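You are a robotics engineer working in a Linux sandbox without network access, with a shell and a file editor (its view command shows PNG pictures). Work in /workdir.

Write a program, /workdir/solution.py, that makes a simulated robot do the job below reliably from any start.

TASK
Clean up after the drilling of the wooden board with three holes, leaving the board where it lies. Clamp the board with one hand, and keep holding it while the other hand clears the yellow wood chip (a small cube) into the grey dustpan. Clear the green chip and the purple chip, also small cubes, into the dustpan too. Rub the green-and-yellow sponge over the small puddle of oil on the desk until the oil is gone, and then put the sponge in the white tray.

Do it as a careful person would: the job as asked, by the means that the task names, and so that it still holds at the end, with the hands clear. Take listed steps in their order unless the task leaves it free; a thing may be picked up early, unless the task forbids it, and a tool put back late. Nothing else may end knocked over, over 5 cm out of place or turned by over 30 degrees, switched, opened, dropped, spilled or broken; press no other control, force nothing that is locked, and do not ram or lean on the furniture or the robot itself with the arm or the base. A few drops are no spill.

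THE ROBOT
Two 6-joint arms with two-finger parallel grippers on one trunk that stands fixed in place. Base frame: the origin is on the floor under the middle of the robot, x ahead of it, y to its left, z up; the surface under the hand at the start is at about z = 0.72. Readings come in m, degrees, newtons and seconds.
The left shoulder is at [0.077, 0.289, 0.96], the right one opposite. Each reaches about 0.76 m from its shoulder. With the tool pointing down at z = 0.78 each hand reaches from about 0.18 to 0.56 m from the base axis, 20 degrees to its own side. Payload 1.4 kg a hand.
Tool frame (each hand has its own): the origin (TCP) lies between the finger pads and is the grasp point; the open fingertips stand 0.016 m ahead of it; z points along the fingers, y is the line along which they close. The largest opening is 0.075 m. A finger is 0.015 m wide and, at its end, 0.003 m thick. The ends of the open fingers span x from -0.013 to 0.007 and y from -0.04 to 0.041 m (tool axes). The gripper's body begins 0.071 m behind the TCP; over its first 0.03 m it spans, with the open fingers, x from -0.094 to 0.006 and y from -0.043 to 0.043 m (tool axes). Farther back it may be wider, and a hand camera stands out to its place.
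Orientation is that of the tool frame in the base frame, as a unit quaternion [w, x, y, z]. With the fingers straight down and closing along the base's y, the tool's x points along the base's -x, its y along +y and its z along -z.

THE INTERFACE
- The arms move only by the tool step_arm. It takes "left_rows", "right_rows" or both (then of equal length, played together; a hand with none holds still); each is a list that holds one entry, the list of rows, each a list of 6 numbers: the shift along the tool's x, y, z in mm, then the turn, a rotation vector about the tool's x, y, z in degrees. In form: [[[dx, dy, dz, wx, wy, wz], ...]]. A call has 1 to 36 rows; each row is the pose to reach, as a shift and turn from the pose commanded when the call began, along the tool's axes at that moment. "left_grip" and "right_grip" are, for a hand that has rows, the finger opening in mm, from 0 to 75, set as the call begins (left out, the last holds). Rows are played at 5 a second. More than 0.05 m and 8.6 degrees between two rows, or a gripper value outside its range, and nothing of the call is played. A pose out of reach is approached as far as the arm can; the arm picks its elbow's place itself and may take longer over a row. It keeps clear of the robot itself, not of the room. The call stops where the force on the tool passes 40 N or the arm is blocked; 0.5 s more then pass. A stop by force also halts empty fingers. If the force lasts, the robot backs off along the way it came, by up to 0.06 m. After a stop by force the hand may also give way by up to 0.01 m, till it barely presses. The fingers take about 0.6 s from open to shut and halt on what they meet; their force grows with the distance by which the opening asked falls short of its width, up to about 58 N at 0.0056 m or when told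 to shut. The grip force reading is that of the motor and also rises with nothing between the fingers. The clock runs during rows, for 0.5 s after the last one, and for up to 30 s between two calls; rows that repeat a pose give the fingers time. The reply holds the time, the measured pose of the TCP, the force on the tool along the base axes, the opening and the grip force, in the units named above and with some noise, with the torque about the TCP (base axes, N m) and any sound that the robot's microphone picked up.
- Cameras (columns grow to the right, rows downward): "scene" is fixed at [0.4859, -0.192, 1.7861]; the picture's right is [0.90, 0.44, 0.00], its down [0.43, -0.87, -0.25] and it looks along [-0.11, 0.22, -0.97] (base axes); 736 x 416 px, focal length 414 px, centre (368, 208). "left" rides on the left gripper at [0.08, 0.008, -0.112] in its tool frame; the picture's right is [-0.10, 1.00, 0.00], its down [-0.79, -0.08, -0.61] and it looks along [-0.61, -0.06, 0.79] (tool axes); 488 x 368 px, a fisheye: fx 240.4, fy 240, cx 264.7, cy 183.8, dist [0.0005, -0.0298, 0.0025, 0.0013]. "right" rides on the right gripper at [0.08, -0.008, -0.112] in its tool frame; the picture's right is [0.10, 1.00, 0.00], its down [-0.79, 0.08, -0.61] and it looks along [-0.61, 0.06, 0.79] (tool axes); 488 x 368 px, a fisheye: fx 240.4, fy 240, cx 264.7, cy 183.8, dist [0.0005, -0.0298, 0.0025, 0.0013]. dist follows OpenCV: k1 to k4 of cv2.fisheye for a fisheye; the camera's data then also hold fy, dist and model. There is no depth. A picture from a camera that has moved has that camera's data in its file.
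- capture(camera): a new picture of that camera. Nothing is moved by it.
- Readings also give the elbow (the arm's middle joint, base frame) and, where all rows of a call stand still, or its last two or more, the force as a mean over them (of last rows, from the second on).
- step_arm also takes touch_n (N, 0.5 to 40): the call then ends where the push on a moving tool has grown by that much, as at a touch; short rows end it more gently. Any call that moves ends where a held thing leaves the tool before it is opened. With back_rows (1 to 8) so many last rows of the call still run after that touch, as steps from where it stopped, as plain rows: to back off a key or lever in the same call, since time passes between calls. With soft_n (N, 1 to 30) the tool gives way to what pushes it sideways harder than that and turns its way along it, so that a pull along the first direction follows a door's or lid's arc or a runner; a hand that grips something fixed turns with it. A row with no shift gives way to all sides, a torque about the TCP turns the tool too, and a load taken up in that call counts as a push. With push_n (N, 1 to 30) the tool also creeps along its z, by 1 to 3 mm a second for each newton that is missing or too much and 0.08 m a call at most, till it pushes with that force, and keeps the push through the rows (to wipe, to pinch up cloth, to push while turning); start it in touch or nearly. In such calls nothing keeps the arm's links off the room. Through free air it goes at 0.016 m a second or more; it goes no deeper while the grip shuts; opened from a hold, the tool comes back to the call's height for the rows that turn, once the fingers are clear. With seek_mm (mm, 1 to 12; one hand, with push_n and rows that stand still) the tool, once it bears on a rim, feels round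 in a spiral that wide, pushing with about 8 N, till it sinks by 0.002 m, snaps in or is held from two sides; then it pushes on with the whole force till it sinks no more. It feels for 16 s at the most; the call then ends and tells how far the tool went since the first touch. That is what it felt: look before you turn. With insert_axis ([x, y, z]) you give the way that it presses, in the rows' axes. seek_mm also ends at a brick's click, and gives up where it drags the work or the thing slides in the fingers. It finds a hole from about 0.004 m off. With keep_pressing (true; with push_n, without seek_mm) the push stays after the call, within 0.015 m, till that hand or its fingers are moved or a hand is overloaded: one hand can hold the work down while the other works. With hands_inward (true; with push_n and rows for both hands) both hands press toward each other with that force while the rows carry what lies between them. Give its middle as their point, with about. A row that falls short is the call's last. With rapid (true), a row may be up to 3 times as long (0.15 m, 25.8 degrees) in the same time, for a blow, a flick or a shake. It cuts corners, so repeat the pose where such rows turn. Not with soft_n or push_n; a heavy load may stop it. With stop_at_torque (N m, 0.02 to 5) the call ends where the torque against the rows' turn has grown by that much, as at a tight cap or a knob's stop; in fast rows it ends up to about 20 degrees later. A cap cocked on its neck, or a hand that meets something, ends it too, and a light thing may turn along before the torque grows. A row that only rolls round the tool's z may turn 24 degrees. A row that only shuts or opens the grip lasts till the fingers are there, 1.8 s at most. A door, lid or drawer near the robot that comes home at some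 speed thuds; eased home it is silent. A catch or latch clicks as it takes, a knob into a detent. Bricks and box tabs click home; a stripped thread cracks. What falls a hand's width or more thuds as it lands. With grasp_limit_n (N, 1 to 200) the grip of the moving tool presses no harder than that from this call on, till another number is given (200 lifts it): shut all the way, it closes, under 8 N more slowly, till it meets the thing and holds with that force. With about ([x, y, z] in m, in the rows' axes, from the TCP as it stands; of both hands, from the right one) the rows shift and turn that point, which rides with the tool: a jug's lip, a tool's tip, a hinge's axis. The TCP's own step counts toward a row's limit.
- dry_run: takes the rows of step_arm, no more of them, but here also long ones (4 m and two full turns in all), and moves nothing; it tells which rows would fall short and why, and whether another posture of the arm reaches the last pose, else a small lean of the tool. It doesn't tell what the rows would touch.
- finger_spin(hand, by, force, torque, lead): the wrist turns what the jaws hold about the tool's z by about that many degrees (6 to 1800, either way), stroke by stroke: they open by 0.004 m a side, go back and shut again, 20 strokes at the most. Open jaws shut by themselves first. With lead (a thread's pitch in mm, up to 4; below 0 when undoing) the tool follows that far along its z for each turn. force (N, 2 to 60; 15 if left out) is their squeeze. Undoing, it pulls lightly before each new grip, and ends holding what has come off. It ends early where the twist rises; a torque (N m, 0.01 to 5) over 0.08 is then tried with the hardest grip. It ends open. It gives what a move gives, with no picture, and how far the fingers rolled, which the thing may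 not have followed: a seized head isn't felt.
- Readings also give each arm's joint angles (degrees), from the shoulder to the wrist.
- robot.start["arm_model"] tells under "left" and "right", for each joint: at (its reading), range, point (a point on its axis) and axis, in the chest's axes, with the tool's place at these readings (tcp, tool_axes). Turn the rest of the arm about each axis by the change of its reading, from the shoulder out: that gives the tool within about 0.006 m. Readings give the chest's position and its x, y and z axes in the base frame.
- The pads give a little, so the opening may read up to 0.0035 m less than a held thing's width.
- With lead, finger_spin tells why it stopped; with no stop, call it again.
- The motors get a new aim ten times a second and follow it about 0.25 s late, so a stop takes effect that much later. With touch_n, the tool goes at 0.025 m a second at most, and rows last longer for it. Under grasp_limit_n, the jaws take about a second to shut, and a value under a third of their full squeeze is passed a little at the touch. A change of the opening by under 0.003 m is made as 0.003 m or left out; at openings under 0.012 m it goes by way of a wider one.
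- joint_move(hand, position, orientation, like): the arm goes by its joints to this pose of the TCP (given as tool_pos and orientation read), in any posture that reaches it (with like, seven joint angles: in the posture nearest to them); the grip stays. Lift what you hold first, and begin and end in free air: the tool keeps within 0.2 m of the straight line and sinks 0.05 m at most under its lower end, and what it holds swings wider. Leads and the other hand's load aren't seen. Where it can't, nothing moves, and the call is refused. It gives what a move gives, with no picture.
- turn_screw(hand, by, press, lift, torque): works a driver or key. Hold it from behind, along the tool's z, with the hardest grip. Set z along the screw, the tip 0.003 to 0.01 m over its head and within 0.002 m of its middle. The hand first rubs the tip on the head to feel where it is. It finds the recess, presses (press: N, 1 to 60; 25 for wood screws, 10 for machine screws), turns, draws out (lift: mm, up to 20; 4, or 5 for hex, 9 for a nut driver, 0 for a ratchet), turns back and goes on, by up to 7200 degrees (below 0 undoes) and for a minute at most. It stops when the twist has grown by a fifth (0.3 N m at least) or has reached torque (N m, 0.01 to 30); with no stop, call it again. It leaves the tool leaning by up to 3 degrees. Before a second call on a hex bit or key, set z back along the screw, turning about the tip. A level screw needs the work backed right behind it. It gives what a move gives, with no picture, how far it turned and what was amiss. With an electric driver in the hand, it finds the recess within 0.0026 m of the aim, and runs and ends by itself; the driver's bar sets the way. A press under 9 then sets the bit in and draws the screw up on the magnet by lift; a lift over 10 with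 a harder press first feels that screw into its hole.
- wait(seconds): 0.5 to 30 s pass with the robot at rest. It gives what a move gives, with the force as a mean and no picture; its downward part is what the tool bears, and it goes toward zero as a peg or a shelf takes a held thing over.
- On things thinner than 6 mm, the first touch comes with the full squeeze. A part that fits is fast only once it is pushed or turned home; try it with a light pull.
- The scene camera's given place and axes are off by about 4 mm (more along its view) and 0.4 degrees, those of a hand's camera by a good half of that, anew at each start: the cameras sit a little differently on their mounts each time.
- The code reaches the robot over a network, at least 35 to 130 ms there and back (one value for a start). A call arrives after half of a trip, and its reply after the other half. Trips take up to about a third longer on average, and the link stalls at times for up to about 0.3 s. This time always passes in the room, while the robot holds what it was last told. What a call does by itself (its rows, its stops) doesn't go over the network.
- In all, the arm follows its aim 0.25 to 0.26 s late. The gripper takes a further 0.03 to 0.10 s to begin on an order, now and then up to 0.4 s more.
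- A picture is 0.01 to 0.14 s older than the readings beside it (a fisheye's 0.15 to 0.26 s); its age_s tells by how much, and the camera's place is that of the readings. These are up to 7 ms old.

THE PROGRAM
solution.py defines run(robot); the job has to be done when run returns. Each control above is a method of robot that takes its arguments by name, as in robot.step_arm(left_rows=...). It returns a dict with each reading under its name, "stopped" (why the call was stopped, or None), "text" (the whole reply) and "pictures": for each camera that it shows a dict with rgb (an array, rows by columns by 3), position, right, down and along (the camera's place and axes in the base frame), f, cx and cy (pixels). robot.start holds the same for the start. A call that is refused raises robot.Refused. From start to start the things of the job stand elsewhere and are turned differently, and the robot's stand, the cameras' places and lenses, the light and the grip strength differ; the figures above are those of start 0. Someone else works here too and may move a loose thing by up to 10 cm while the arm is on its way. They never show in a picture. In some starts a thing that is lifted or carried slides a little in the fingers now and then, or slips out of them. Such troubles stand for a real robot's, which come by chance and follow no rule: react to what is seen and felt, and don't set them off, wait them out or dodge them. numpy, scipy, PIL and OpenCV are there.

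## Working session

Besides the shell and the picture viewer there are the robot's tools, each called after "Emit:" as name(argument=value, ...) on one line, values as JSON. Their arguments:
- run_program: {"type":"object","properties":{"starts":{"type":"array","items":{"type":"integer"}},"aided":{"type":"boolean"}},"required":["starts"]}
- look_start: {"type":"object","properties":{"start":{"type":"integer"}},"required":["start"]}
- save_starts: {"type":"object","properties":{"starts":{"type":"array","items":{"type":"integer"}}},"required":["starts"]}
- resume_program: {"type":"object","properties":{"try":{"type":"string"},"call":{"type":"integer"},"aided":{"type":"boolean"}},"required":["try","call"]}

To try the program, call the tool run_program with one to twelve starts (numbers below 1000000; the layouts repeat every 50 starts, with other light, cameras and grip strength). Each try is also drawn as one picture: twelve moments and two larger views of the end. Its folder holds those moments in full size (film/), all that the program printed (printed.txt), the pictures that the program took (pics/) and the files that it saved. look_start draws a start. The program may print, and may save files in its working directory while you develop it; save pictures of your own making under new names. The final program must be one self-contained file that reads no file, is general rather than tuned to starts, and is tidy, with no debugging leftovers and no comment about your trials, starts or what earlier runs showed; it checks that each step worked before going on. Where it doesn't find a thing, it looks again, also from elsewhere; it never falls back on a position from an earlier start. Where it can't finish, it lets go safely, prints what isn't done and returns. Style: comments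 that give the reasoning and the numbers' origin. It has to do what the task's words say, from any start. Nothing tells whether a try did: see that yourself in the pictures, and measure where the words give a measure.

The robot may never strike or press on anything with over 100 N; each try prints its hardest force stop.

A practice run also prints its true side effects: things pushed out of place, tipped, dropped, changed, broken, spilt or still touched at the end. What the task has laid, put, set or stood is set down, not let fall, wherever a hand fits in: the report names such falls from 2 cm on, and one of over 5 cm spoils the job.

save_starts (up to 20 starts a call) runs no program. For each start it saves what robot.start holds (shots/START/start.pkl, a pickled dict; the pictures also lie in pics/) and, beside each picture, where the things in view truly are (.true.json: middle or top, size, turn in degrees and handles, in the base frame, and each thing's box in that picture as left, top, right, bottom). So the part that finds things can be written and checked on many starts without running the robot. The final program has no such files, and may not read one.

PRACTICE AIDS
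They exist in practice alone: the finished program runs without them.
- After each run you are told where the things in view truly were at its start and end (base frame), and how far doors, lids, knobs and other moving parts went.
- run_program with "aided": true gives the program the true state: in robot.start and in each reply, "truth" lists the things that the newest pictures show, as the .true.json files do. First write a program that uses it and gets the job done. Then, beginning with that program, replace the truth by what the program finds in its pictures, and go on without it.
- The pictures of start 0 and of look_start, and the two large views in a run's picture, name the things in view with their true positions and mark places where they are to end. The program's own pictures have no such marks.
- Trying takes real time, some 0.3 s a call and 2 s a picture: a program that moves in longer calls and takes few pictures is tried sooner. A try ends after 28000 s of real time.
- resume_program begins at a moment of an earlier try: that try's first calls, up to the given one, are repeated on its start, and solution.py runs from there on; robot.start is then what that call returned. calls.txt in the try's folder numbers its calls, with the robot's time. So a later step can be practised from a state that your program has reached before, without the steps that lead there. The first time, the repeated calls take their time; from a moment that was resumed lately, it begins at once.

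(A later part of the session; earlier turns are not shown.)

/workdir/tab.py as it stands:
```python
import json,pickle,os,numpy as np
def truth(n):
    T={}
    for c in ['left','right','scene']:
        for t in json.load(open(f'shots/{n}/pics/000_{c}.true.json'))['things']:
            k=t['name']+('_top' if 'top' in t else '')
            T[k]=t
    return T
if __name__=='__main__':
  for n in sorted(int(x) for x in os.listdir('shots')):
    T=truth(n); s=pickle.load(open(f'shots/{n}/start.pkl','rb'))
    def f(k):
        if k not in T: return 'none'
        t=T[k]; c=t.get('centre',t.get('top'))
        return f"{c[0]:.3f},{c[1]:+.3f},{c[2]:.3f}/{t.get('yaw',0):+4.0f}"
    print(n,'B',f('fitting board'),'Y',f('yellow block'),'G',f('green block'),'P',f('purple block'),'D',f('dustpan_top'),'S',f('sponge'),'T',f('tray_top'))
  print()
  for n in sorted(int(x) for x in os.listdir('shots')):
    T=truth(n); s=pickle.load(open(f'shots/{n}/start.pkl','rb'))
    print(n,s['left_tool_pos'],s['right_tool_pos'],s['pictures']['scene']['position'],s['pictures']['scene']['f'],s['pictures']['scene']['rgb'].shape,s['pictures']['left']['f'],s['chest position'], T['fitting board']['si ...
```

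View /workdir/v/m1.png

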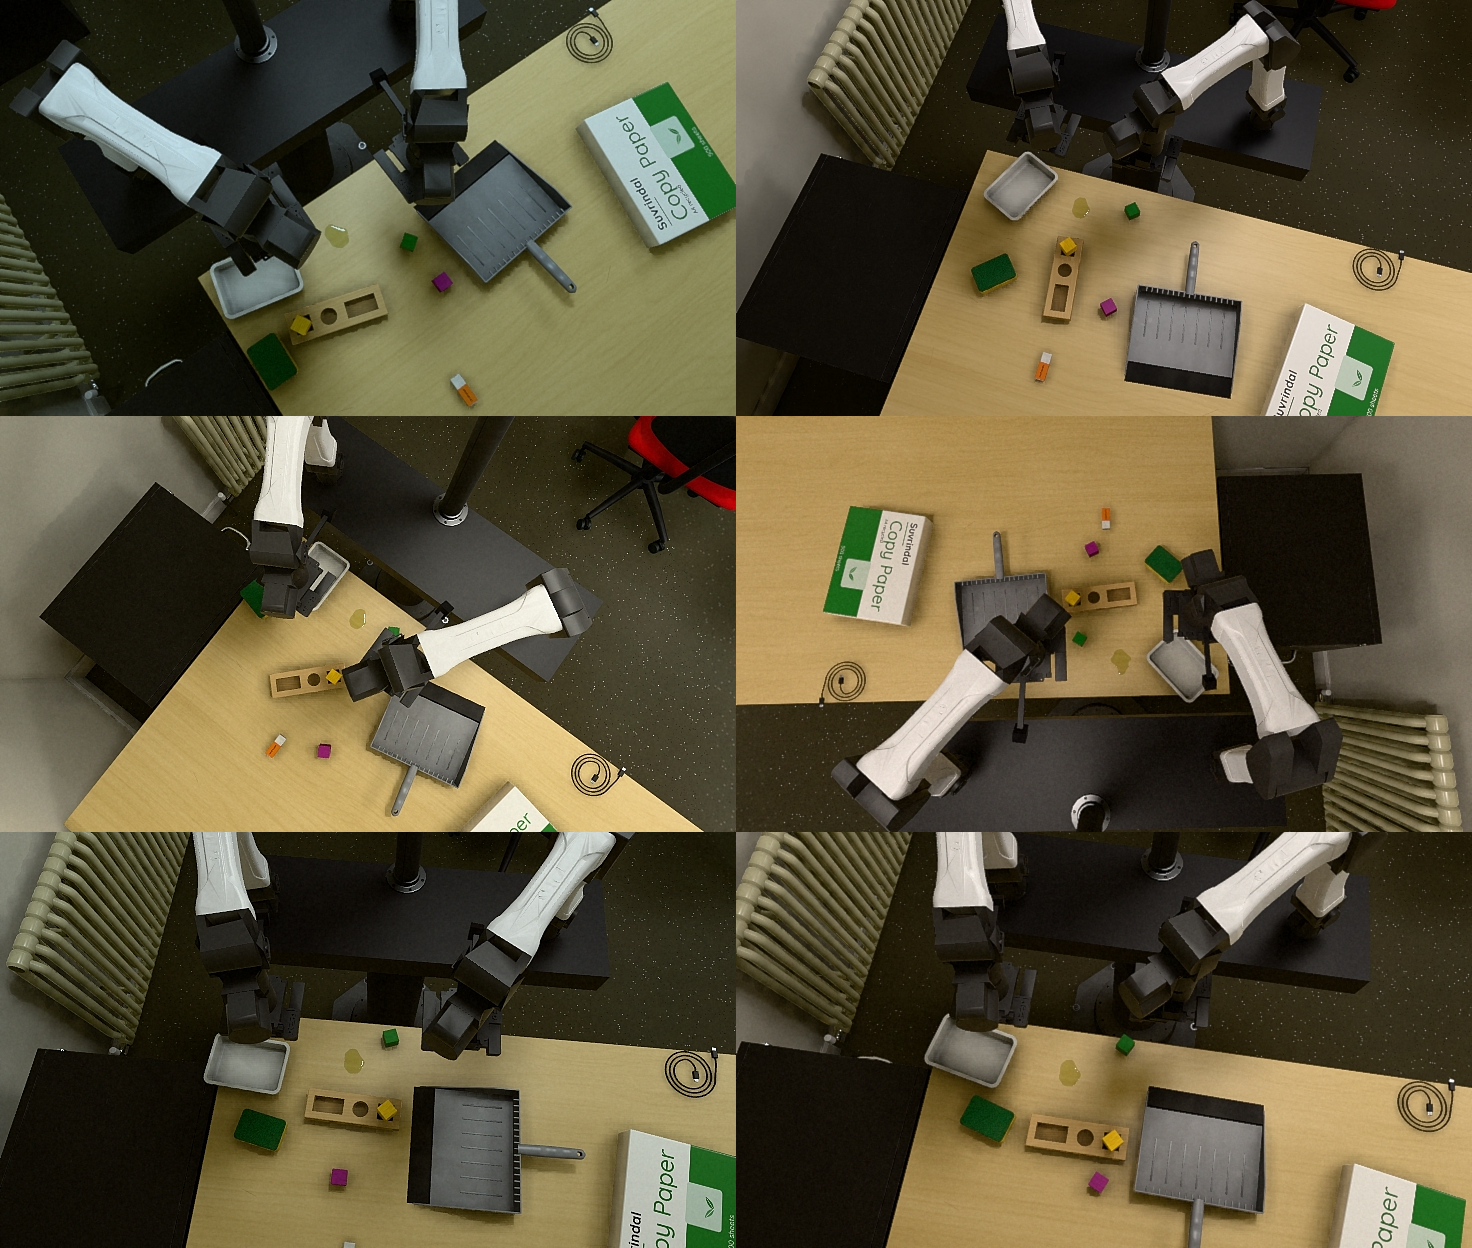

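View /workdir/v/m2.png

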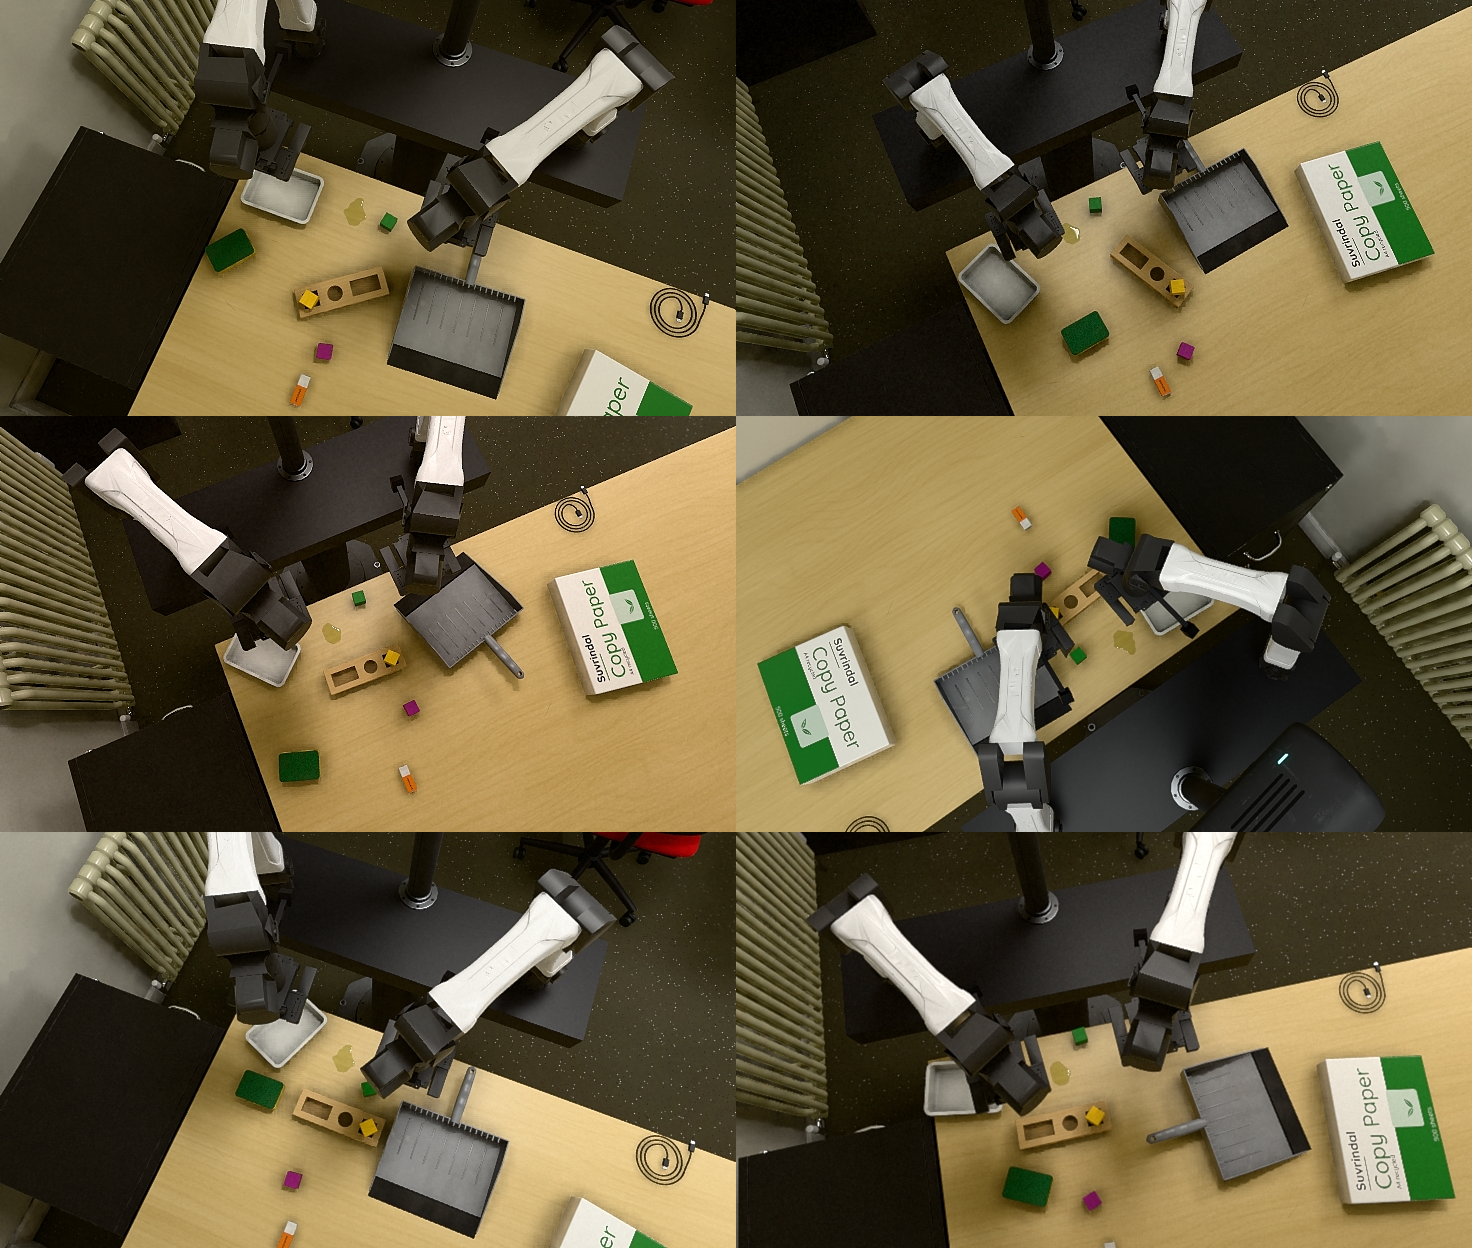

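```bash
cd /workdir; python3 tab.py | sed -n 41,50p; python3 -c "
from PIL import Image
W=Image.new('RGB',(488*3,368*2))
for i,n in enumerate([0,6,10]):
    W.paste(Image.open(f'shots/{n}/pics/000_left.png'),(i*488,0))
    W.paste(Image.open(f'shots/{n}/pics/000_right.png'),(i*488,368))
W.save('v/h.png')
"
```

```text
40 B 0.471,-0.018,0.733/  +8 Y 0.480,-0.088,0.761/ +53 G 0.340,+0.051,0.735/ -62 P 0.625,+0.033,0.735/-176 D 0.441,+0.281,0.725/-164 S 0.608,-0.088,0.736/  +0 T 0.325,-0.248,0.724/ -30
41 B 0.501,-0.048,0.733/+102 Y 0.570,-0.034,0.761/+147 G 0.312,+0.083,0.735/+154 P 0.588,+0.084,0.735/ -71 D 0.443,+0.274,0.725/+171 S 0.498,-0.208,0.736/  +0 T 0.306,-0.190,0.724/-171
42 B 0.480,-0.040,0.733/+180 Y 0.480,+0.030,0.761/-135 G 0.326,+0.044,0.735/-135 P 0.603,+0.006,0.735/ +89 D 0.523,+0.207,0.725/ -90 S 0.557,-0.248,0.736/  +0 T 0.324,-0.288,0.724/ +99
43 B 0.572,-0.134,0.733/+147 Y 0.610,-0.075,0.761/-168 G 0.368,+0.096,0.735/ +32 P 0.722,+0.039,0.735/ +87 D 0.635,+0.248,0.725/ -13 S 0.603,-0.326,0.736/  +0 T 0.376,-0.296,0.724/ -31
44 B 0.500,-0.021,0.733/ -10 Y 0.488,-0.090,0.761/ +35 G 0.299,+0.081,0.735/ +46 P 0.654,+0.122,0.735/  -4 D 0.479,+0.316,0.725/ +96 S 0.516,-0.207,0.736/  +0 T 0.330,-0.172,0.724/ -23
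45 B 0.549,-0.146,0.733/+144 Y 0.590,-0.089,0.761/-171 G 0.306,+0.020,0.735/ -93 P 0.626,+0.027,0.735/-166 D 0.480,+0.200,0.725/  +0 S 0.465,-0.330,0.736/  +0 T 0.314,-0.277,0.724/-109
46 B 0.493,-0.141,0.733/-116 Y 0.430,-0.111,0.761/ -71 G 0.218,-0.019,0.735/-175 P 0.631,-0.056,0.735/+121 D 0.518,+0.132,0.725/-168 S 0.513,-0.292,0.736/  +0 T 0.281,-0.357,0.724/+159
47 B 0.430,-0.040,0.733/+180 Y 0.430,+0.030,0.761/-135 G 0.229,-0.015,0.735/+177 P 0.511,-0.126,0.735/ -85 D 0.435,+0.225,0.725/  -8 S 0.473,-0.243,0.736/  +0 T 0.299,-0.288,0.724/ +66
48 B 0.529,-0.102,0.733/ -89 Y 0.459,-0.103,0.761/ -44 G 0.300,+0.022,0.735/ -32 P 0.579,-0.010,0.735/+176 D 0.454,+0.268,0.725/  -5 S 0.512,-0.318,0.736/  +0 T 0.324,-0.253,0.724/ -60
49 B 0.538,-0.162,0.733/ +97 Y 0.607,-0.153,0.761/+142 G 0.313,+0.081,0.735/-106 P 0.648,-0.081,0.735/ +96 D 0.598,+0.148,0.725/  -6 S 0.544,-0.378,0.736/  +0 T 0.326,-0.293,0.724/ +93
```

View /workdir/v/h.png

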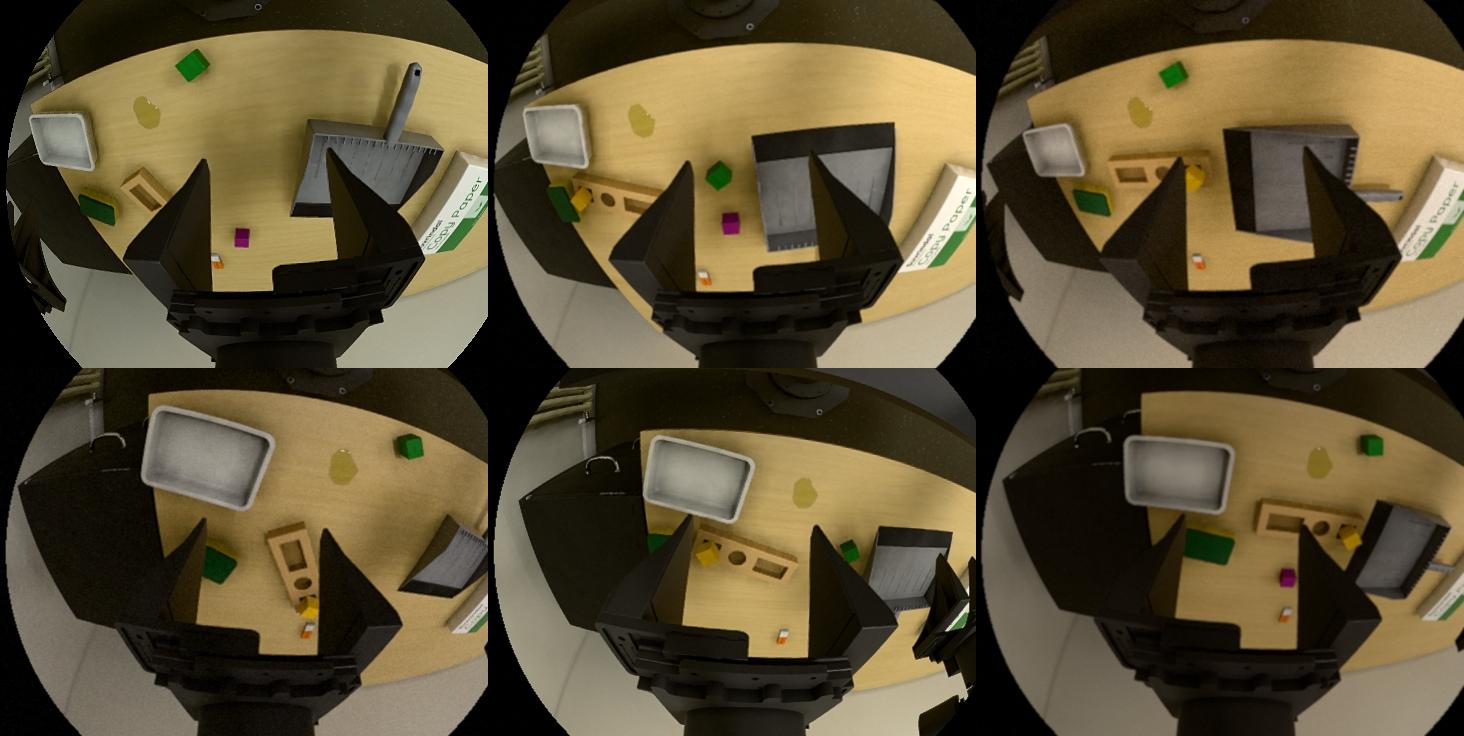

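```bash
cd /workdir; mkdir -p src; cat > kin0.py <<'E'
import pickle,numpy as np
from scipy.spatial.transform import Rotation as Ro
np.set_printoptions(precision=4,suppress=True,linewidth=160)
def fkm(m,q):
    R=np.eye(3);t=np.zeros(3);out=[]
    for i in range(7):
        a=np.array(m['axis'][i]);p=np.array(m['point'][i])
        out.append((R@p+t,R@a))
        if i==2: continue
        Q=Ro.from_rotvec(a/np.linalg.norm(a)*np.radians(q[i]-m['at'][i])).as_matrix()
        t=t+R@(p-Q@p);R=R@Q
    return out,R@np.array(m['tcp'])+t,R@np.array(m['tool_axes']).T
for n in [0,7,23]:
  s=pickle.load(open(f'shots/{n}/start.pkl','rb'))
  for h in ['left','right']:
    o,p,R=fkm(s['arm_model'][h],[0,0,0,90,0,90,0])
    print(n,h); 
    if n==0:
        for x in o: print('  ',x[0],x[1])
    print(p,R.ravel())
E
python3 kin0.py
```

```text
0 left
   [ 0.06    0.3    -0.0409] [ 0.  0. -1.]
   [0.08   0.2999 0.    ] [0. 1. 0.]
   [0.08   0.2999 0.    ] [0. 0. 0.]
   [0.08  0.3   0.264] [0. 1. 0.]
   [0.325 0.3   0.324] [0. 1. 0.]
   [0.399  0.3    0.3635] [ 0. -0.  1.]
   [0.4343 0.3    0.324 ] [-1.      0.0001  0.    ]
[0.5653 0.3    0.2799] [-0.      0.0001  1.     -0.      1.     -0.0001 -1.      0.     -0.    ]
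0 right
   [ 0.06   -0.3    -0.0409] [0. 0. 1.]
   [ 0.08 -0.3   0.  ] [-0.  1.  0.]
   [ 0.08 -0.3   0.  ] [0. 0. 0.]
   [ 0.08   -0.2999  0.264 ] [-0.  1. -0.]
   [ 0.325 -0.3    0.324] [-0.  1. -0.]
   [ 0.399  -0.3     0.3635] [-0.0001 -0.     -1.    ]
   [ 0.4343 -0.2999  0.3239] [ 1.     -0.0001 -0.0001]
[ 0.5653 -0.3     0.28  ] [-0.0001  0.0001  1.     -0.0001  1.     -0.0001 -1.     -0.0001 -0.0001]
7 left
[0.5653 0.3    0.2799] [ 0.0001 -0.      1.      0.0001  1.      0.0001 -1.     -0.      0.0001]
7 right
[ 0.5654 -0.3     0.28  ] [-0.      0.      1.      0.0001  1.     -0.     -1.      0.0001  0.    ]
23 left
[0.5653 0.3    0.28  ] [ 0.  0.  1. -0.  1. -0. -1. -0.  0.]
23 right
[ 0.5652 -0.3     0.28  ] [ 0.     -0.      1.     -0.      1.      0.     -1.     -0.0001  0.    ]
```

```bash
cd /workdir; cat > src/a_base.py <<'E'
import numpy as np
import cv2
from scipy import ndimage, optimize
from scipy.spatial.transform import Rotation

DESK = 0.72
SIDE = {"left": 1.0, "right": -1.0}
OTHER = {"left": "right", "right": "left"}

def rot(axis, deg):
    a = np.asarray(axis, float)
    return Rotation.from_rotvec(a / np.linalg.norm(a) * np.radians(deg)).as_matrix()

def rx(a):
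    c, s = np.cos(a), np.sin(a)
    return np.array([[1, 0, 0], [0, c, -s], [0, s, c]])
def ry(a):
    c, s = np.cos(a), np.sin(a)
    return np.array([[c, 0, s], [0, 1, 0], [-s, 0, c]])
def rz(a):
    c, s = np.cos(a), np.sin(a)
    return np.array([[c, -s, 0], [s, c, 0], [0, 0, 1]])

def pose(p, R):
    T = np.eye(4); T[:3, :3] = R; T[:3, 3] = p
    return T
def inv(T):
    return pose(-T[:3, :3].T @ T[:3, 3], T[:3, :3].T)
def apply(T, P):
    return np.asarray(P) @ T[:3, :3].T + T[:3, 3]
def rotvec(R):
    return Rotation.from_matrix(R).as_rotvec()

DOWN = np.diag([-1.0, 1.0, -1.0])
def tool_rot(yaw, lean=0.0, cant=0.0):
    """yaw about z; lean>0 tips the fingers towards the heading; cant about the heading"""
    return rz(np.radians(yaw)) @ rx(np.radians(cant)) @ ry(-np.radians(lean)) @ DOWN

UPPER, FORE, WRIST = 0.264, np.array([0.245, 0, 0.06]), 0.074
HAND = np.array([0.1663, 0, -0.044])
FLANGE = np.array([[0, 0, 1.0], [0, 1, 0], [-1, 0, 0]])
def foot(hand):
    return np.array([0.06, 0.3 * SIDE[hand], 0.96])
def limits(hand):
    lo1, hi1 = (-173, 148) if hand == "left" else (-148, 173)
    return np.radians([[lo1, -88, 2, -88, -88, -118], [hi1, 118, 175, 88, 88, 118]])
def q_from_reading(hand, j):
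    s = SIDE[hand]
    return np.radians([-s * j[0], j[1], j[3], j[4], s * (j[5] - 90), -s * j[6]])
def q_to_reading(hand, q):
    s = SIDE[hand]; q = np.degrees(q)
    return [-s * q[0], q[1], 0.0, q[2], q[3], s * q[4] + 90, -s * q[5]]
def frames(hand, q):
    R1 = rz(q[0]); sh = foot(hand) + R1 @ [0.02, 0, 0]
    R2 = R1 @ ry(q[1]); el = sh + R2 @ [0, 0, UPPER]
    R3 = R2 @ ry(q[2] - np.pi / 2); j4 = el + R3 @ FORE
    R4 = R3 @ ry(q[3]); w = j4 + R4 @ [WRIST, 0, 0]
    R5 = R4 @ rz(q[4]); R6 = R5 @ rx(q[5])
    return [pose(sh, R2), pose(el, R3), pose(j4, R4), pose(w, R5), pose(w + R6 @ HAND, R6 @ FLANGE)]
def fk(hand, q):
    return frames(hand, q)[-1]
def ik(hand, T):
    R6 = T[:3, :3] @ FLANGE.T
    w = T[:3, 3] - R6 @ HAND - foot(hand)
    a1 = np.arctan2(w[1], w[0])
    M = rz(-a1) @ R6
    a5 = np.arcsin(np.clip(M[1, 0], -1, 1))
    pitch = np.arctan2(-M[2, 0], M[0, 0])
    a6 = np.arctan2(-M[1, 2], M[1, 1])
    r = np.hypot(w[0], w[1]) - 0.02 - WRIST * np.cos(pitch)
    z = w[2] + WRIST * np.sin(pitch)
    d, f = np.hypot(r, z), np.hypot(FORE[0], FORE[2])
    c = (d * d - UPPER ** 2 - f * f) / (2 * UPPER * f)
    if abs(c) > 1:
        return None
    bend = np.arccos(c)
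    q2 = np.arctan2(r, z) - np.arctan2(f * np.sin(bend), UPPER + f * c)
    q3 = bend + np.arctan2(FORE[2], FORE[0])
    return np.array([a1, q2, q3, pitch - (q2 + q3 - np.pi / 2), a5, a6])
def read_pose(r, hand):
    w, x, y, z = r[hand + "_orientation"]
    return pose(r[hand + "_tool_pos"], Rotation.from_quat([x, y, z, w]).as_matrix())
def quat(R):
    x, y, z, w = Rotation.from_matrix(R).as_quat()
    return [float(w), float(x), float(y), float(z)]
def row_of(D):
    return [float(v) for v in np.r_[D[:3, 3] * 1000, np.degrees(rotvec(D[:3, :3]))]]
def between(A, B, s):
    return pose(A[:3, 3] + s * (B[:3, 3] - A[:3, 3]), A[:3, :3] @ Rotation.from_rotvec(s * rotvec(A[:3, :3].T @ B[:3, :3])).as_matrix())

class Camera:
    def __init__(self, pic, T=None):
        self.rgb = np.asarray(pic["rgb"])
        R = np.stack([pic["right"], pic["down"], pic["along"]], 1).astype(float)
        u, _, vt = np.linalg.svd(R)
        self.T = pose(pic["position"], u @ vt) if T is None else T
        self.f = np.array([pic["f"], pic.get("fy", pic["f"])], float)
        self.c = np.array([pic["cx"], pic["cy"]], float)
        self.k = np.array(pic["dist"], float) if pic.get("model") == "fisheye" else None
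    def project(self, P, T=None):
        T = self.T if T is None else T
        X = (np.asarray(P, float) - T[:3, 3]) @ T[:3, :3]
        if self.k is None:
            return X[..., :2] / X[..., 2:] * self.f + self.c
        r = np.maximum(np.hypot(X[..., 0], X[..., 1]), 1e-9)
        t = np.arctan2(r, X[..., 2]); t2 = t * t; k = self.k
        td = t * (1 + t2 * (k[0] + t2 * (k[1] + t2 * (k[2] + t2 * k[3]))))
        return X[..., :2] * (td / r)[..., None] * self.f + self.c
    def rays(self, uv, T=None):
        T = self.T if T is None else T
        m = (np.asarray(uv, float) - self.c) / self.f
        if self.k is None:
            d = np.concatenate([m, np.ones_like(m[..., :1])], -1)
        else:
            td = np.maximum(np.hypot(m[..., 0], m[..., 1]), 1e-9); t = td.copy(); k = self.k
            for _ in range(8):
                t2 = t * t
                t = td / (1 + t2 * (k[0] + t2 * (k[1] + t2 * (k[2] + t2 * k[3]))))
            d = np.concatenate([m * (np.sin(t) / td)[..., None], np.cos(t)[..., None]], -1)
        return d @ T[:3, :3].T
    def on_plane(self, uv, z, T=None):
        T = self.T if T is None else T
        d = self.rays(uv, T)
        return T[:3, 3] + d * ((z - T[2, 3]) / d[..., 2:])
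E
cat > t1.py <<'E'
exec(open('src/a_base.py').read())
import pickle
np.set_printoptions(precision=4,suppress=True,linewidth=160)
for n in [0,7]:
  s=pickle.load(open(f'shots/{n}/start.pkl','rb'))
  for h in SIDE:
    q=q_from_reading(h,s[h+'_joint angles']); T=read_pose(s,h)
    print(np.array(row_of(inv(T)@fk(h,q))), np.degrees(ik(h,T)-q))
    c=Camera(s['pictures'][h]); print((inv(T)@c.T)[:3].ravel())
E
python3 t1.py
cat > exp1.py <<'E'
import pickle
np.set_printoptions(precision=4,suppress=True,linewidth=160)
def run(robot):
    st={'r':robot.start}
    cmd={h:read_pose(robot.start,h) for h in SIDE}
    log=[]
    def go(grip=None,**tg):
        n=1
        for h,T in tg.items():
            d=row_of(inv(cmd[h])@T); n=max(n,int(np.ceil(max(np.linalg.norm(d[:3])/35,np.linalg.norm(d[3:])/7))))
        kw={}
        for h,T in tg.items():
            kw[h+'_rows']=[[row_of(inv(cmd[h])@between(cmd[h],T,(i+1)/n)) for i in range(n)]]
            if grip is not None: kw[h+'_grip']=grip
        r=robot.step_arm(**kw); cmd.update(tg); st['r']=r
        print('stopped',r['stopped'],list(r['pictures']))
        for h in tg: print(h,'err',np.array(row_of(inv(cmd[h])@read_pose(r,h))),r[h+'_wrist_force'],r[h+'_opening'])
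        return r
    def cap(*cs):
        for c in cs:
            r=robot.capture(camera=c); log.append((c,r))
        return r
    r=go(left=pose([0.3,0.45,0.98],tool_rot(20)),right=pose([0.3,-0.45,0.98],tool_rot(-20)))
    print(r['text'])
    r=cap('scene'); print(r['text'],list(r))
    # dry runs
    def dry(**tg):
        kw={h+'_rows':[[row_of(inv(cmd[h])@T) for T in Ts]] for h,Ts in tg.items()}
        try:
            r=robot.dry_run(**kw); print('DRY',{k:v for k,v in r.items() if k!='pictures'})
        except robot.Refused as e: print('REFUSED',e)
    dry(left=[pose([0.45,0.0,0.8],tool_rot(0))],right=[pose([0.45,-0.02,0.8],tool_rot(0))])
    dry(left=[pose([0.45,0.2,0.8],tool_rot(0)),pose([0.9,0.2,0.8],tool_rot(0))])
    dry(left=[pose([0.45,0.2,0.8],tool_rot(0))])
    go(left=pose([0.42,0.2,0.95],tool_rot(0)),right=pose([0.42,-0.2,0.95],tool_rot(0)))
    cap('scene','left','right')
    go(left=pose([0.42,0.16,0.95],tool_rot(-90,40)),right=pose([0.42,-0.2,0.86],tool_rot(0)))
    cap('scene','left','right')
    go(left=pose([0.42,0.2,0.88],tool_rot(0)),right=pose([0.42,-0.16,0.95],tool_rot(90,40)))
    cap('scene','left','right')
    go(left=pose([0.45,0.26,0.84],tool_rot(0)),right=pose([0.52,-0.12,0.83],tool_rot(24,15)))
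    cap('scene','left','right')
    go(left=pose([0.29,0.05,0.82],tool_rot(-30)),right=pose([0.52,-0.28,0.82],tool_rot(-20,10)),grip=30)
    cap('scene','left','right')
    go(left=pose([0.3,0.15,0.9],tool_rot(-30)),right=pose([0.35,-0.28,0.82],tool_rot(-20,0)),grip=0)
    cap('scene','left','right')
    pickle.dump(log,open('log.pkl','wb'))
E
cat src/a_base.py exp1.py > solution.py
```

```text
[ 0.0605  0.      0.1079  0.0349 -0.0974 -0.0013] [ 0.0162  0.1042 -0.1496  0.1459 -0.0241  0.0166]
[-0.0979 -0.7863 -0.61    0.0796  0.9952 -0.0778 -0.0594  0.0081 -0.0007 -0.6129  0.7902 -0.1115]
[ 0.2339  0.1044 -0.1806  0.0168  0.0434 -0.1005] [-0.0422 -0.0009  0.0354 -0.0806  0.0033  0.0586]
[ 0.0976 -0.7869 -0.6093  0.0799  0.9952  0.0767  0.0604 -0.0076 -0.0008 -0.6122  0.7907 -0.1113]
[ 0.0326 -0.1322  0.3701 -0.0396 -0.076  -0.0298] [ 0.0561  0.0118 -0.0864  0.1027 -0.0811  0.0857]
[-0.0942 -0.7862 -0.6107  0.0796  0.9955 -0.0751 -0.0569  0.0072 -0.0011 -0.6134  0.7898 -0.1119]
[ 0.0132  0.1942  0.3006 -0.097   0.0067 -0.071 ] [ 0.0053  0.023  -0.0978  0.1144 -0.0887  0.076 ]
[ 0.0992 -0.7867 -0.6093  0.0797  0.9951  0.0773  0.0623 -0.0076 -0.0019 -0.6124  0.7905 -0.1112]
```

Emit:
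run_program(starts=[0])

```text
start 0: the program ran to its end; ended at 22 s after 29 calls; force stops 0; side effects: none; picture: runs/004_start0/film.png
truly, at the start (base frame, m): fitting board middle [0.551, -0.111, 0.733], turned 114.0 degrees; yellow block middle [0.615, -0.082, 0.761], turned 159.0 degrees; dustpan top [0.487, 0.274, 0.725], turned -8.0 degrees; green block middle [0.287, 0.014, 0.735], turned 118.0 degrees; purple block middle [0.643, 0.032, 0.735], turned 80.0 degrees; sponge middle [0.528, -0.28, 0.736]; tray top [0.348, -0.279, 0.724], turned 75.0 degrees; sorting tray middle [0.348, -0.279, 0.736], turned 75.0 degrees; dustpan middle [0.45, 0.279, 0.752], turned -8.0 degrees
truly, at the end (base frame, m): fitting board middle [0.551, -0.111, 0.733], turned 114.0 degrees; yellow block middle [0.615, -0.082, 0.761], turned 159.0 degrees; dustpan top [0.487, 0.274, 0.725], turned -8.0 degrees; green block middle [0.287, 0.014, 0.735], turned 118.0 degrees; purple block middle [0.643, 0.032, 0.735], turned 80.0 degrees; sponge middle [0.528, -0.28, 0.736]; tray top [0.348, -0.279, 0.724], turned 75.0 degrees; sorting tray middle [0.348, -0.279, 0.736], turned 75.0 degrees; dustpan middle [0.45, 0.279, 0.752], turned -8.0 degrees
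 the tool's z of: [110.0, -130.0]
right joints allow a turn about the tool's z of: [130.0, -110.0]
chest position: [0.0, 0.0001, 0.9602]
chest axes: [[1.0, 0.0, 0.0], [0.0, 1.0, 0.0], [0.0, 0.0, 1.0]]
taken ['stopped', 'text', 'taken', 'pictures']
DRY {'stopped': None, 'text': 'left hand would fall short: row 1 (row 1: the arm would meet the other arm; short by 0.059 m and 3.0 degrees; another posture of the arm reaches the last pose)\nright hand would fall short: row 1 (row 1: the arm would meet the other arm; short by 0.057 m and 3.0 degrees; another posture of the arm reaches the last pose)', 'left hand would fall short': 'row 1 (row 1: the arm would meet the other arm; short by 0.059 m and 3.0 degrees; another posture of the arm reaches the last pose)', 'right hand would fall short': 'row 1 (row 1: the arm would meet the other arm; short by 0.057 m and 3.0 degrees; another posture of the arm reaches the last pose)'}
DRY {'stopped': None, 'text': "left hand would fall short: row 2 (row 2: the arm can't take that pose from this posture; short by 0.363 m and 0.0 degrees; no clear posture reaches the last pose from here)", 'left hand would fall short': "row 2 (row 2: the arm can't take that pose from this posture; short by 0.363 m and 0.0 degrees; no clear posture reaches the last pose from here)"}
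DRY {'stopped': None, 'text': 'every row is in reach', 'every row is in reach': ''}
stopped None []
left err [ 1.5    -0.2    -3.4     0.2292 -0.5729  0.4584] [-6.1, 2.5, -3.0] 0.075
right err [ 0.8    -0.3     0.5    -0.4584 -0.1146 -0.1146] [-8.9, -2.6, -3.6] 0.075
stopped None []
left err [-0.2325 -1.6    -0.5882 -0.0969  0.3107  0.2077] [0.2, -0.8, -0.6] 0.075
right err [-2.2     0.4    -6.3    -0.2292 -0.6875 -0.1146] [0.5, 0.4, 2.3] 0.075
stopped None []
left err [ 2.1    -2.1    -1.4     0.5729 -0.3438  0.4584] [-2.6, 0.6, -0.6] 0.075
right err [ 1.0434  1.8     1.8658  0.0484  0.4144 -0.1038] [-3.4, 0.3, -1.9] 0.075
stopped None []
left err [ 3.     -1.3    -3.1     0.3438  0.1146  0.    ] [-3.7, -0.2, 0.4] 0.075
right err [ 0.6033 -1.1056 -4.3028 -0.1454 -0.8933  0.0155] [-5.0, -2.1, -0.5] 0.075
stopped None []
left err [ 2.4053 -0.234  -2.3     0.2726 -0.3102  0.1285] [-2.0, 2.5, 1.0] 0.0304
right err [-0.4562  3.5456 -2.052  -0.4459 -0.181  -0.5446] [-7.5, -0.4, -0.7] 0.0303
stopped None []
left err [-0.883  -0.5294  3.7     0.1107 -0.0297  0.0178] [2.8, -1.8, -0.4] 0.0
right err [-0.9221  2.1447  1.4     0.438   0.5045 -0.077 ] [-1.7, 1.0, -0.8] 0.0
```

```bash
cd /workdir; ls runs/004_start0 runs/004_start0/*/ ; head -c 3000 runs/004_start0/printed.txt; cat runs/004_start0/calls.txt | cut -c1-150 | head -12
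```

```text
runs/004_start0:
calls.txt
film
film.png
log.pkl
pics
printed.txt
solution.py

runs/004_start0/film/:
00_0s.png
01_3s.png
02_3s.png
03_6s.png
04_9s.png
05_13s.png
06_13s.png
07_17s.png
08_19s.png
09_21s.png
10_21s.png
11_22s.png

runs/004_start0/pics/:
000_left.json
000_left.png
000_right.json
000_right.png
000_scene.json
000_scene.png
002_scene.json
002_scene.png
007_scene.json
007_scene.png
008_left.json
008_left.png
009_right.json
009_right.png
011_scene.json
011_scene.png
012_left.json
012_left.png
013_right.json
013_right.png
015_scene.json
015_scene.png
016_left.json
016_left.png
017_right.json
017_right.png
019_scene.json
019_scene.png
020_left.json
020_left.png
021_right.json
021_right.png
023_scene.json
023_scene.png
024_left.json
024_left.png
025_right.json
025_right.png
027_scene.json
027_scene.png
028_left.json
028_left.png
029_right.json
029_right.png
stopped None []
left err [ 2.1872 -0.1617  3.1    -0.4315 -0.1924  0.077 ] [-4.5, -3.8, -3.7] 0.075
right err [ 0.6322 -0.0173 -3.1     0.0929 -0.1327  0.0359] [-6.9, 5.4, -2.7] 0.075
clock: 2.6
left_tool_pos: [0.298, 0.4491, 0.9769]
left_orientation: [0.001, -0.173, 0.985, 0.004]
left_wrist_force: [-4.5, -3.8, -3.7]
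left_torque: [0.08, 0.0, 0.02]
left_opening: 0.075
left_finger_force: 0.1
left_joint angles: [-30.2, 11.0, 0.0, 93.2, 75.5, 90.3, -10.4]
left_elbow: [0.1208, 0.3349, 1.2189]
right_tool_pos: [0.2994, -0.4498, 0.9831]
right_orientation: [0.001, 0.174, 0.985, -0.001]
right_wrist_force: [-6.9, 5.4, -2.7]
right_torque: [-0.06, -0.05, 0.03]
right_opening: 0.075
right_finger_force: 0.0
right_joint angles: [-30.4, 11.5, 0.0, 91.2, 77.1, 90.1, -10.4]
right_elbow: [0.1229, -0.337, 1.2191]
left joints allow a turn about the tool's z of: [110.0, -130.0]
right joints allow a turn about the tool's z of: [130.0, -110.0]
chest position: [0.0, 0.0001, 0.9602]
chest axes: [[1.0, 0.0, 0.0], [0.0, 1.0, 0.0], [0.0, 0.0, 1.0]]
taken ['stopped', 'text', 'taken', 'pictures']
DRY {'stopped': None, 'text': 'left hand would fall short: row 1 (row 1: the arm would meet the other arm; short by 0.059 m and 3.0 degrees; another posture of the arm reaches the last pose)\nright hand would fall short: row 1 (row 1: the arm would meet the other arm; short by 0.057 m and 3.0 degrees; another posture of the arm reaches the last pose)', 'left hand would fall short': 'row 1 (row 1: the arm would meet the other arm; short by 0.059 m and 3.0 degrees; another posture of the arm reaches the last pose)', 'right hand would fall short': 'row 1 (row 1: the arm would meet the other arm; short by 0.057 m and 3.0 degrees; another posture of the arm reaches the last pose)'}
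DRY {'stopped': None, 'text': "left hand would fall short: row 2 (row 2: the arm can't take that pose from this posture; short by 0.363 m and 0.0 degrees; no clear posture reaches the last pose from here)", 'left hand would fall short': "row 2 (row 2: the arm can't take that pose from this posture; short by 0.363 m and 0.0 degrees; no clear posture reaches the last pose from here)"}
DRY {'stopped': None, 'text': 'every row is in reach', 'every row is in reach': ''}
stopped None []
left err [ 1.5    -0.2    -3.4     0.2292 -0.5729  0.4584] [-6.1, 2.5, -3.0] 0.075
right err [ 0.8    -0.3     0.5    -0.4584 -0.1146 -0.1146] [-8.9, -2.6, -3.6] 0.075
stopped None []
left err [-0.2325 -1.6    -0.5882 -0.0969  0.3107  0.2077] [0.2, -0.8, -0.6] 0.075
right err [-2.2     0.4    -6.3    -0.2292 -0.6875 -0.1146] [0.5, 0.4, 2.3] 0.075
stopped None []
left err [ 2.1    -2.1    -1.4     0.5729 -0.3438  0.4584] [-2.6, 0.6, -0.6] 0.075
right err [ 1.0434  1.8     1.8658  0.0484  0.4144 -0.1038] [-3.4, 0.3, -1.9] 0.075
stopped None []
left err [ 3.     -1.3    -3.1     0.3438  0.1146  0.    ] [-3.7, -0.2, 0.4] 0.075
right err [ 0.6033 -1.1056 -4.3028 -0.1454 -0.8933  0.0155] [-5.0, -2.1, -0.5] 0.075
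stopped None []
left err [ 2.401 2.6 s step_arm
2 2.7 s capture
3 2.9 s dry_run
4 3.0 s dry_run
5 3.1 s dry_run
6 5.5 s step_arm
7 5.6 s capture
8 5.8 s capture
9 5.9 s capture
10 9.3 s step_arm
11 9.5 s capture
12 9.6 s capture
```

View /workdir/runs/004_start0/film.png

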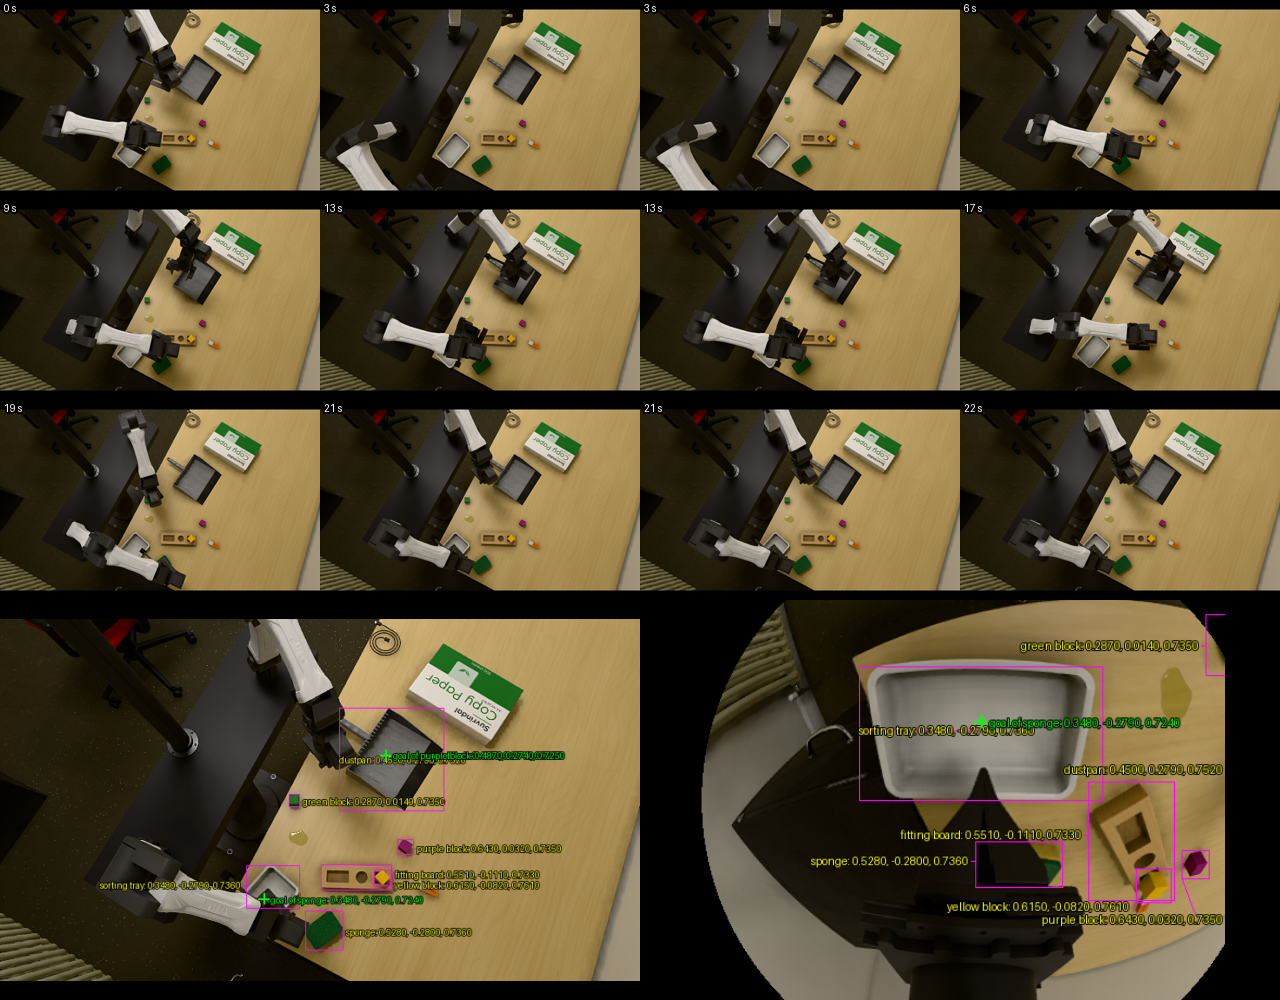

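```bash
cd /workdir; cat > mont.py <<'E'
import sys
from PIL import Image, ImageDraw
def mont(files,out,cols=3,scale=1.0):
    ims=[Image.open(f).convert('RGB') if isinstance(f,str) else Image.fromarray(f) for f in files]
    ims=[i.resize((int(i.width*scale),int(i.height*scale)),Image.LANCZOS) for i in ims]
    w=max(i.width for i in ims);h=max(i.height for i in ims)
    W=Image.new('RGB',(w*cols,h*((len(ims)+cols-1)//cols)))
    for k,i in enumerate(ims):
        if isinstance(files[k],str): ImageDraw.Draw(i).text((3,3),files[k].split('/')[-1],fill=(255,255,0))
        W.paste(i,((k%cols)*w,(k//cols)*h))
    W.save(out)
if __name__=='__main__':
    mont(sys.argv[4:],sys.argv[1],int(sys.argv[2]),float(sys.argv[3]))
E
P=runs/004_start0/pics; python3 mont.py v/a.png 3 1 $P/012_left.png $P/017_right.png $P/020_left.png $P/021_right.png $P/024_left.png $P/025_right.png
```

```text
(no output)
```

View /workdir/v/a.png

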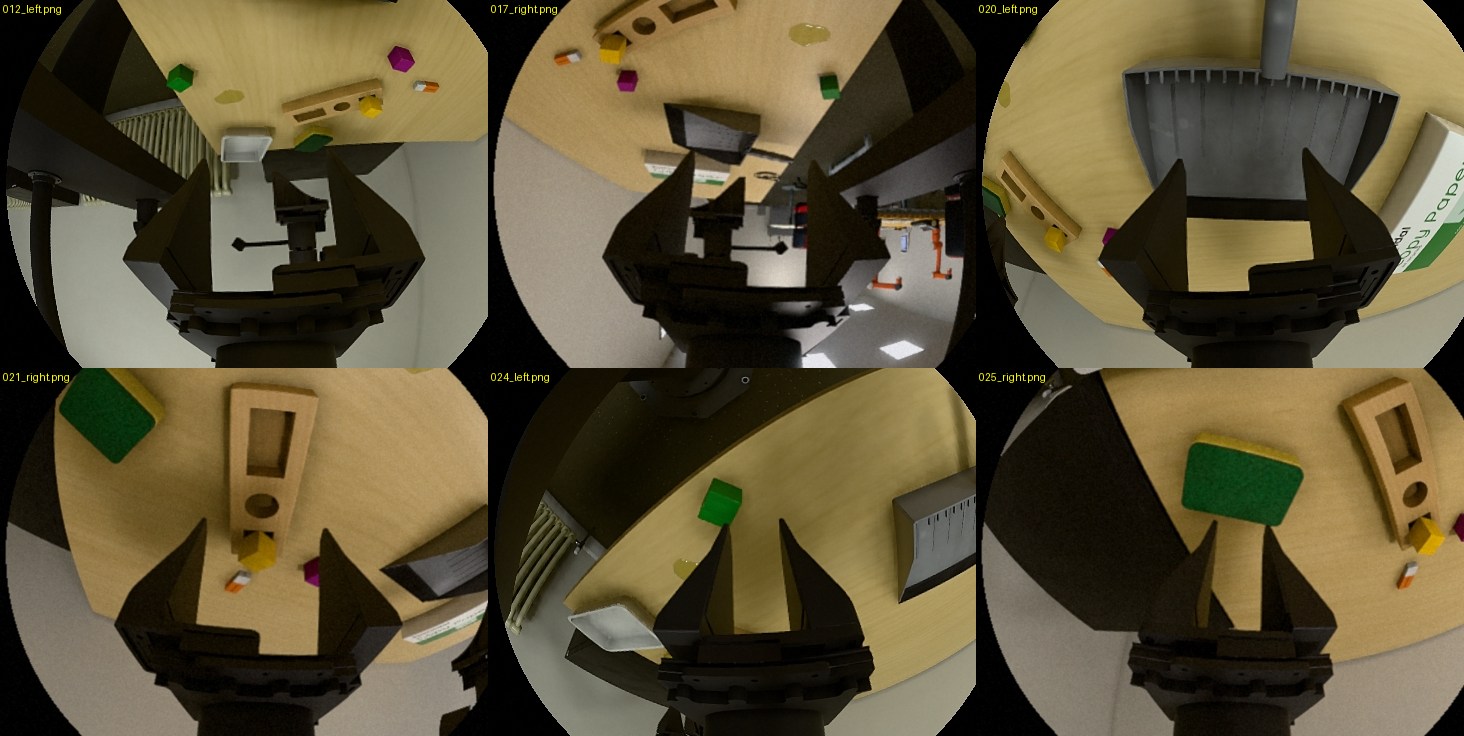

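```bash
cd /workdir; python3 -c "
from PIL import Image
import numpy as np
P='runs/004_start0/pics/'
def g(f,b,s):
    a=np.array(Image.open(P+f).convert('RGB').crop(b).resize(((b[2]-b[0])*s,(b[3]-b[1])*s),Image.BICUBIC))/255.
    return (a**0.45*255).astype('uint8')
from mont import mont
mont([g('012_left.png',(210,160,340,290),5),g('017_right.png',(190,160,320,290),5)],'v/a.png',2)
"
```

```text
(no output)
```

View /workdir/v/a.png

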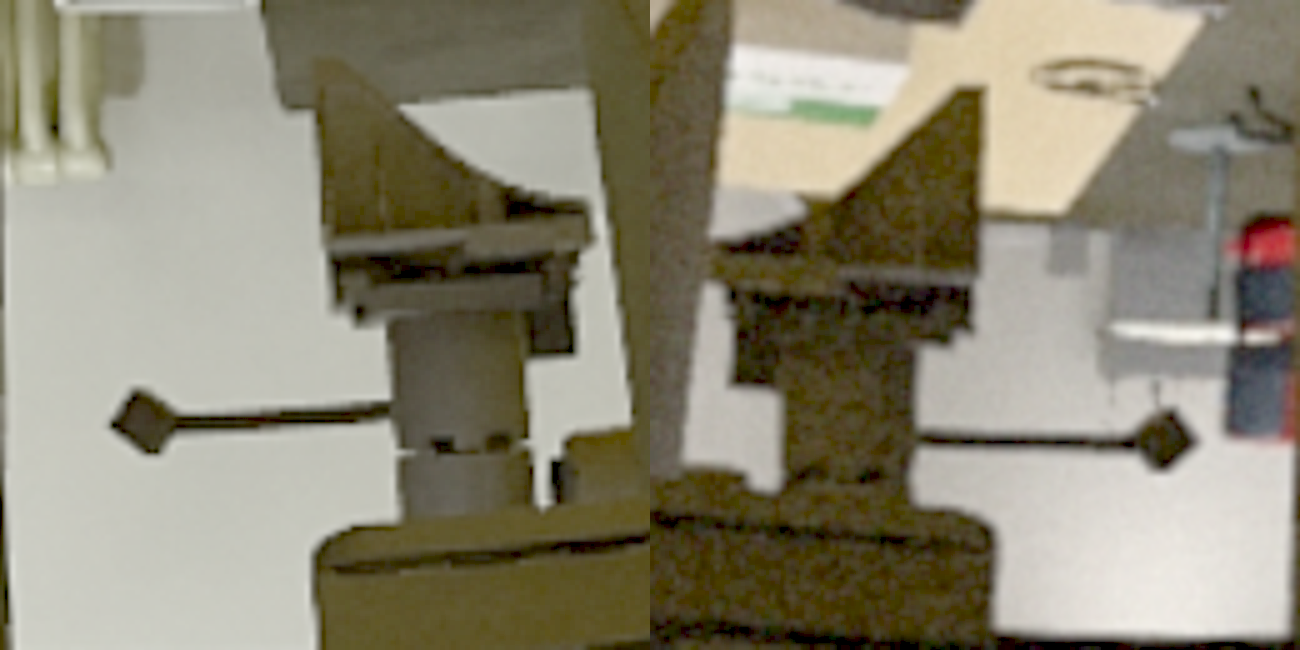

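```bash
cd /workdir; cat > t2.py <<'E'
exec(open('src/a_base.py').read())
import pickle
from tab import truth
from PIL import Image
np.set_printoptions(precision=2,suppress=True,linewidth=160)
tiles=[]
for n in range(0,50):
    s=pickle.load(open(f'shots/{n}/start.pkl','rb'));T=truth(n)
    c=Camera(s['pictures']['scene'])
    b=T['fitting board'];ctr=np.array(b['centre']);ctr[2]=0.746
    u,v=np.meshgrid(np.arange(-60,60)*0.001,np.arange(-120,120)*0.001)
    P=ctr+np.stack([u,v,0*u],-1)@rz(np.radians(b['yaw'])).T
    uv=c.project(P).astype('float32')
    tiles.append(cv2.remap(c.rgb,uv[...,0],uv[...,1],cv2.INTER_CUBIC))
from mont import mont
mont(tiles[:48],'v/a.png',12)
E
python3 t2.py
```

```text
(no output)
```

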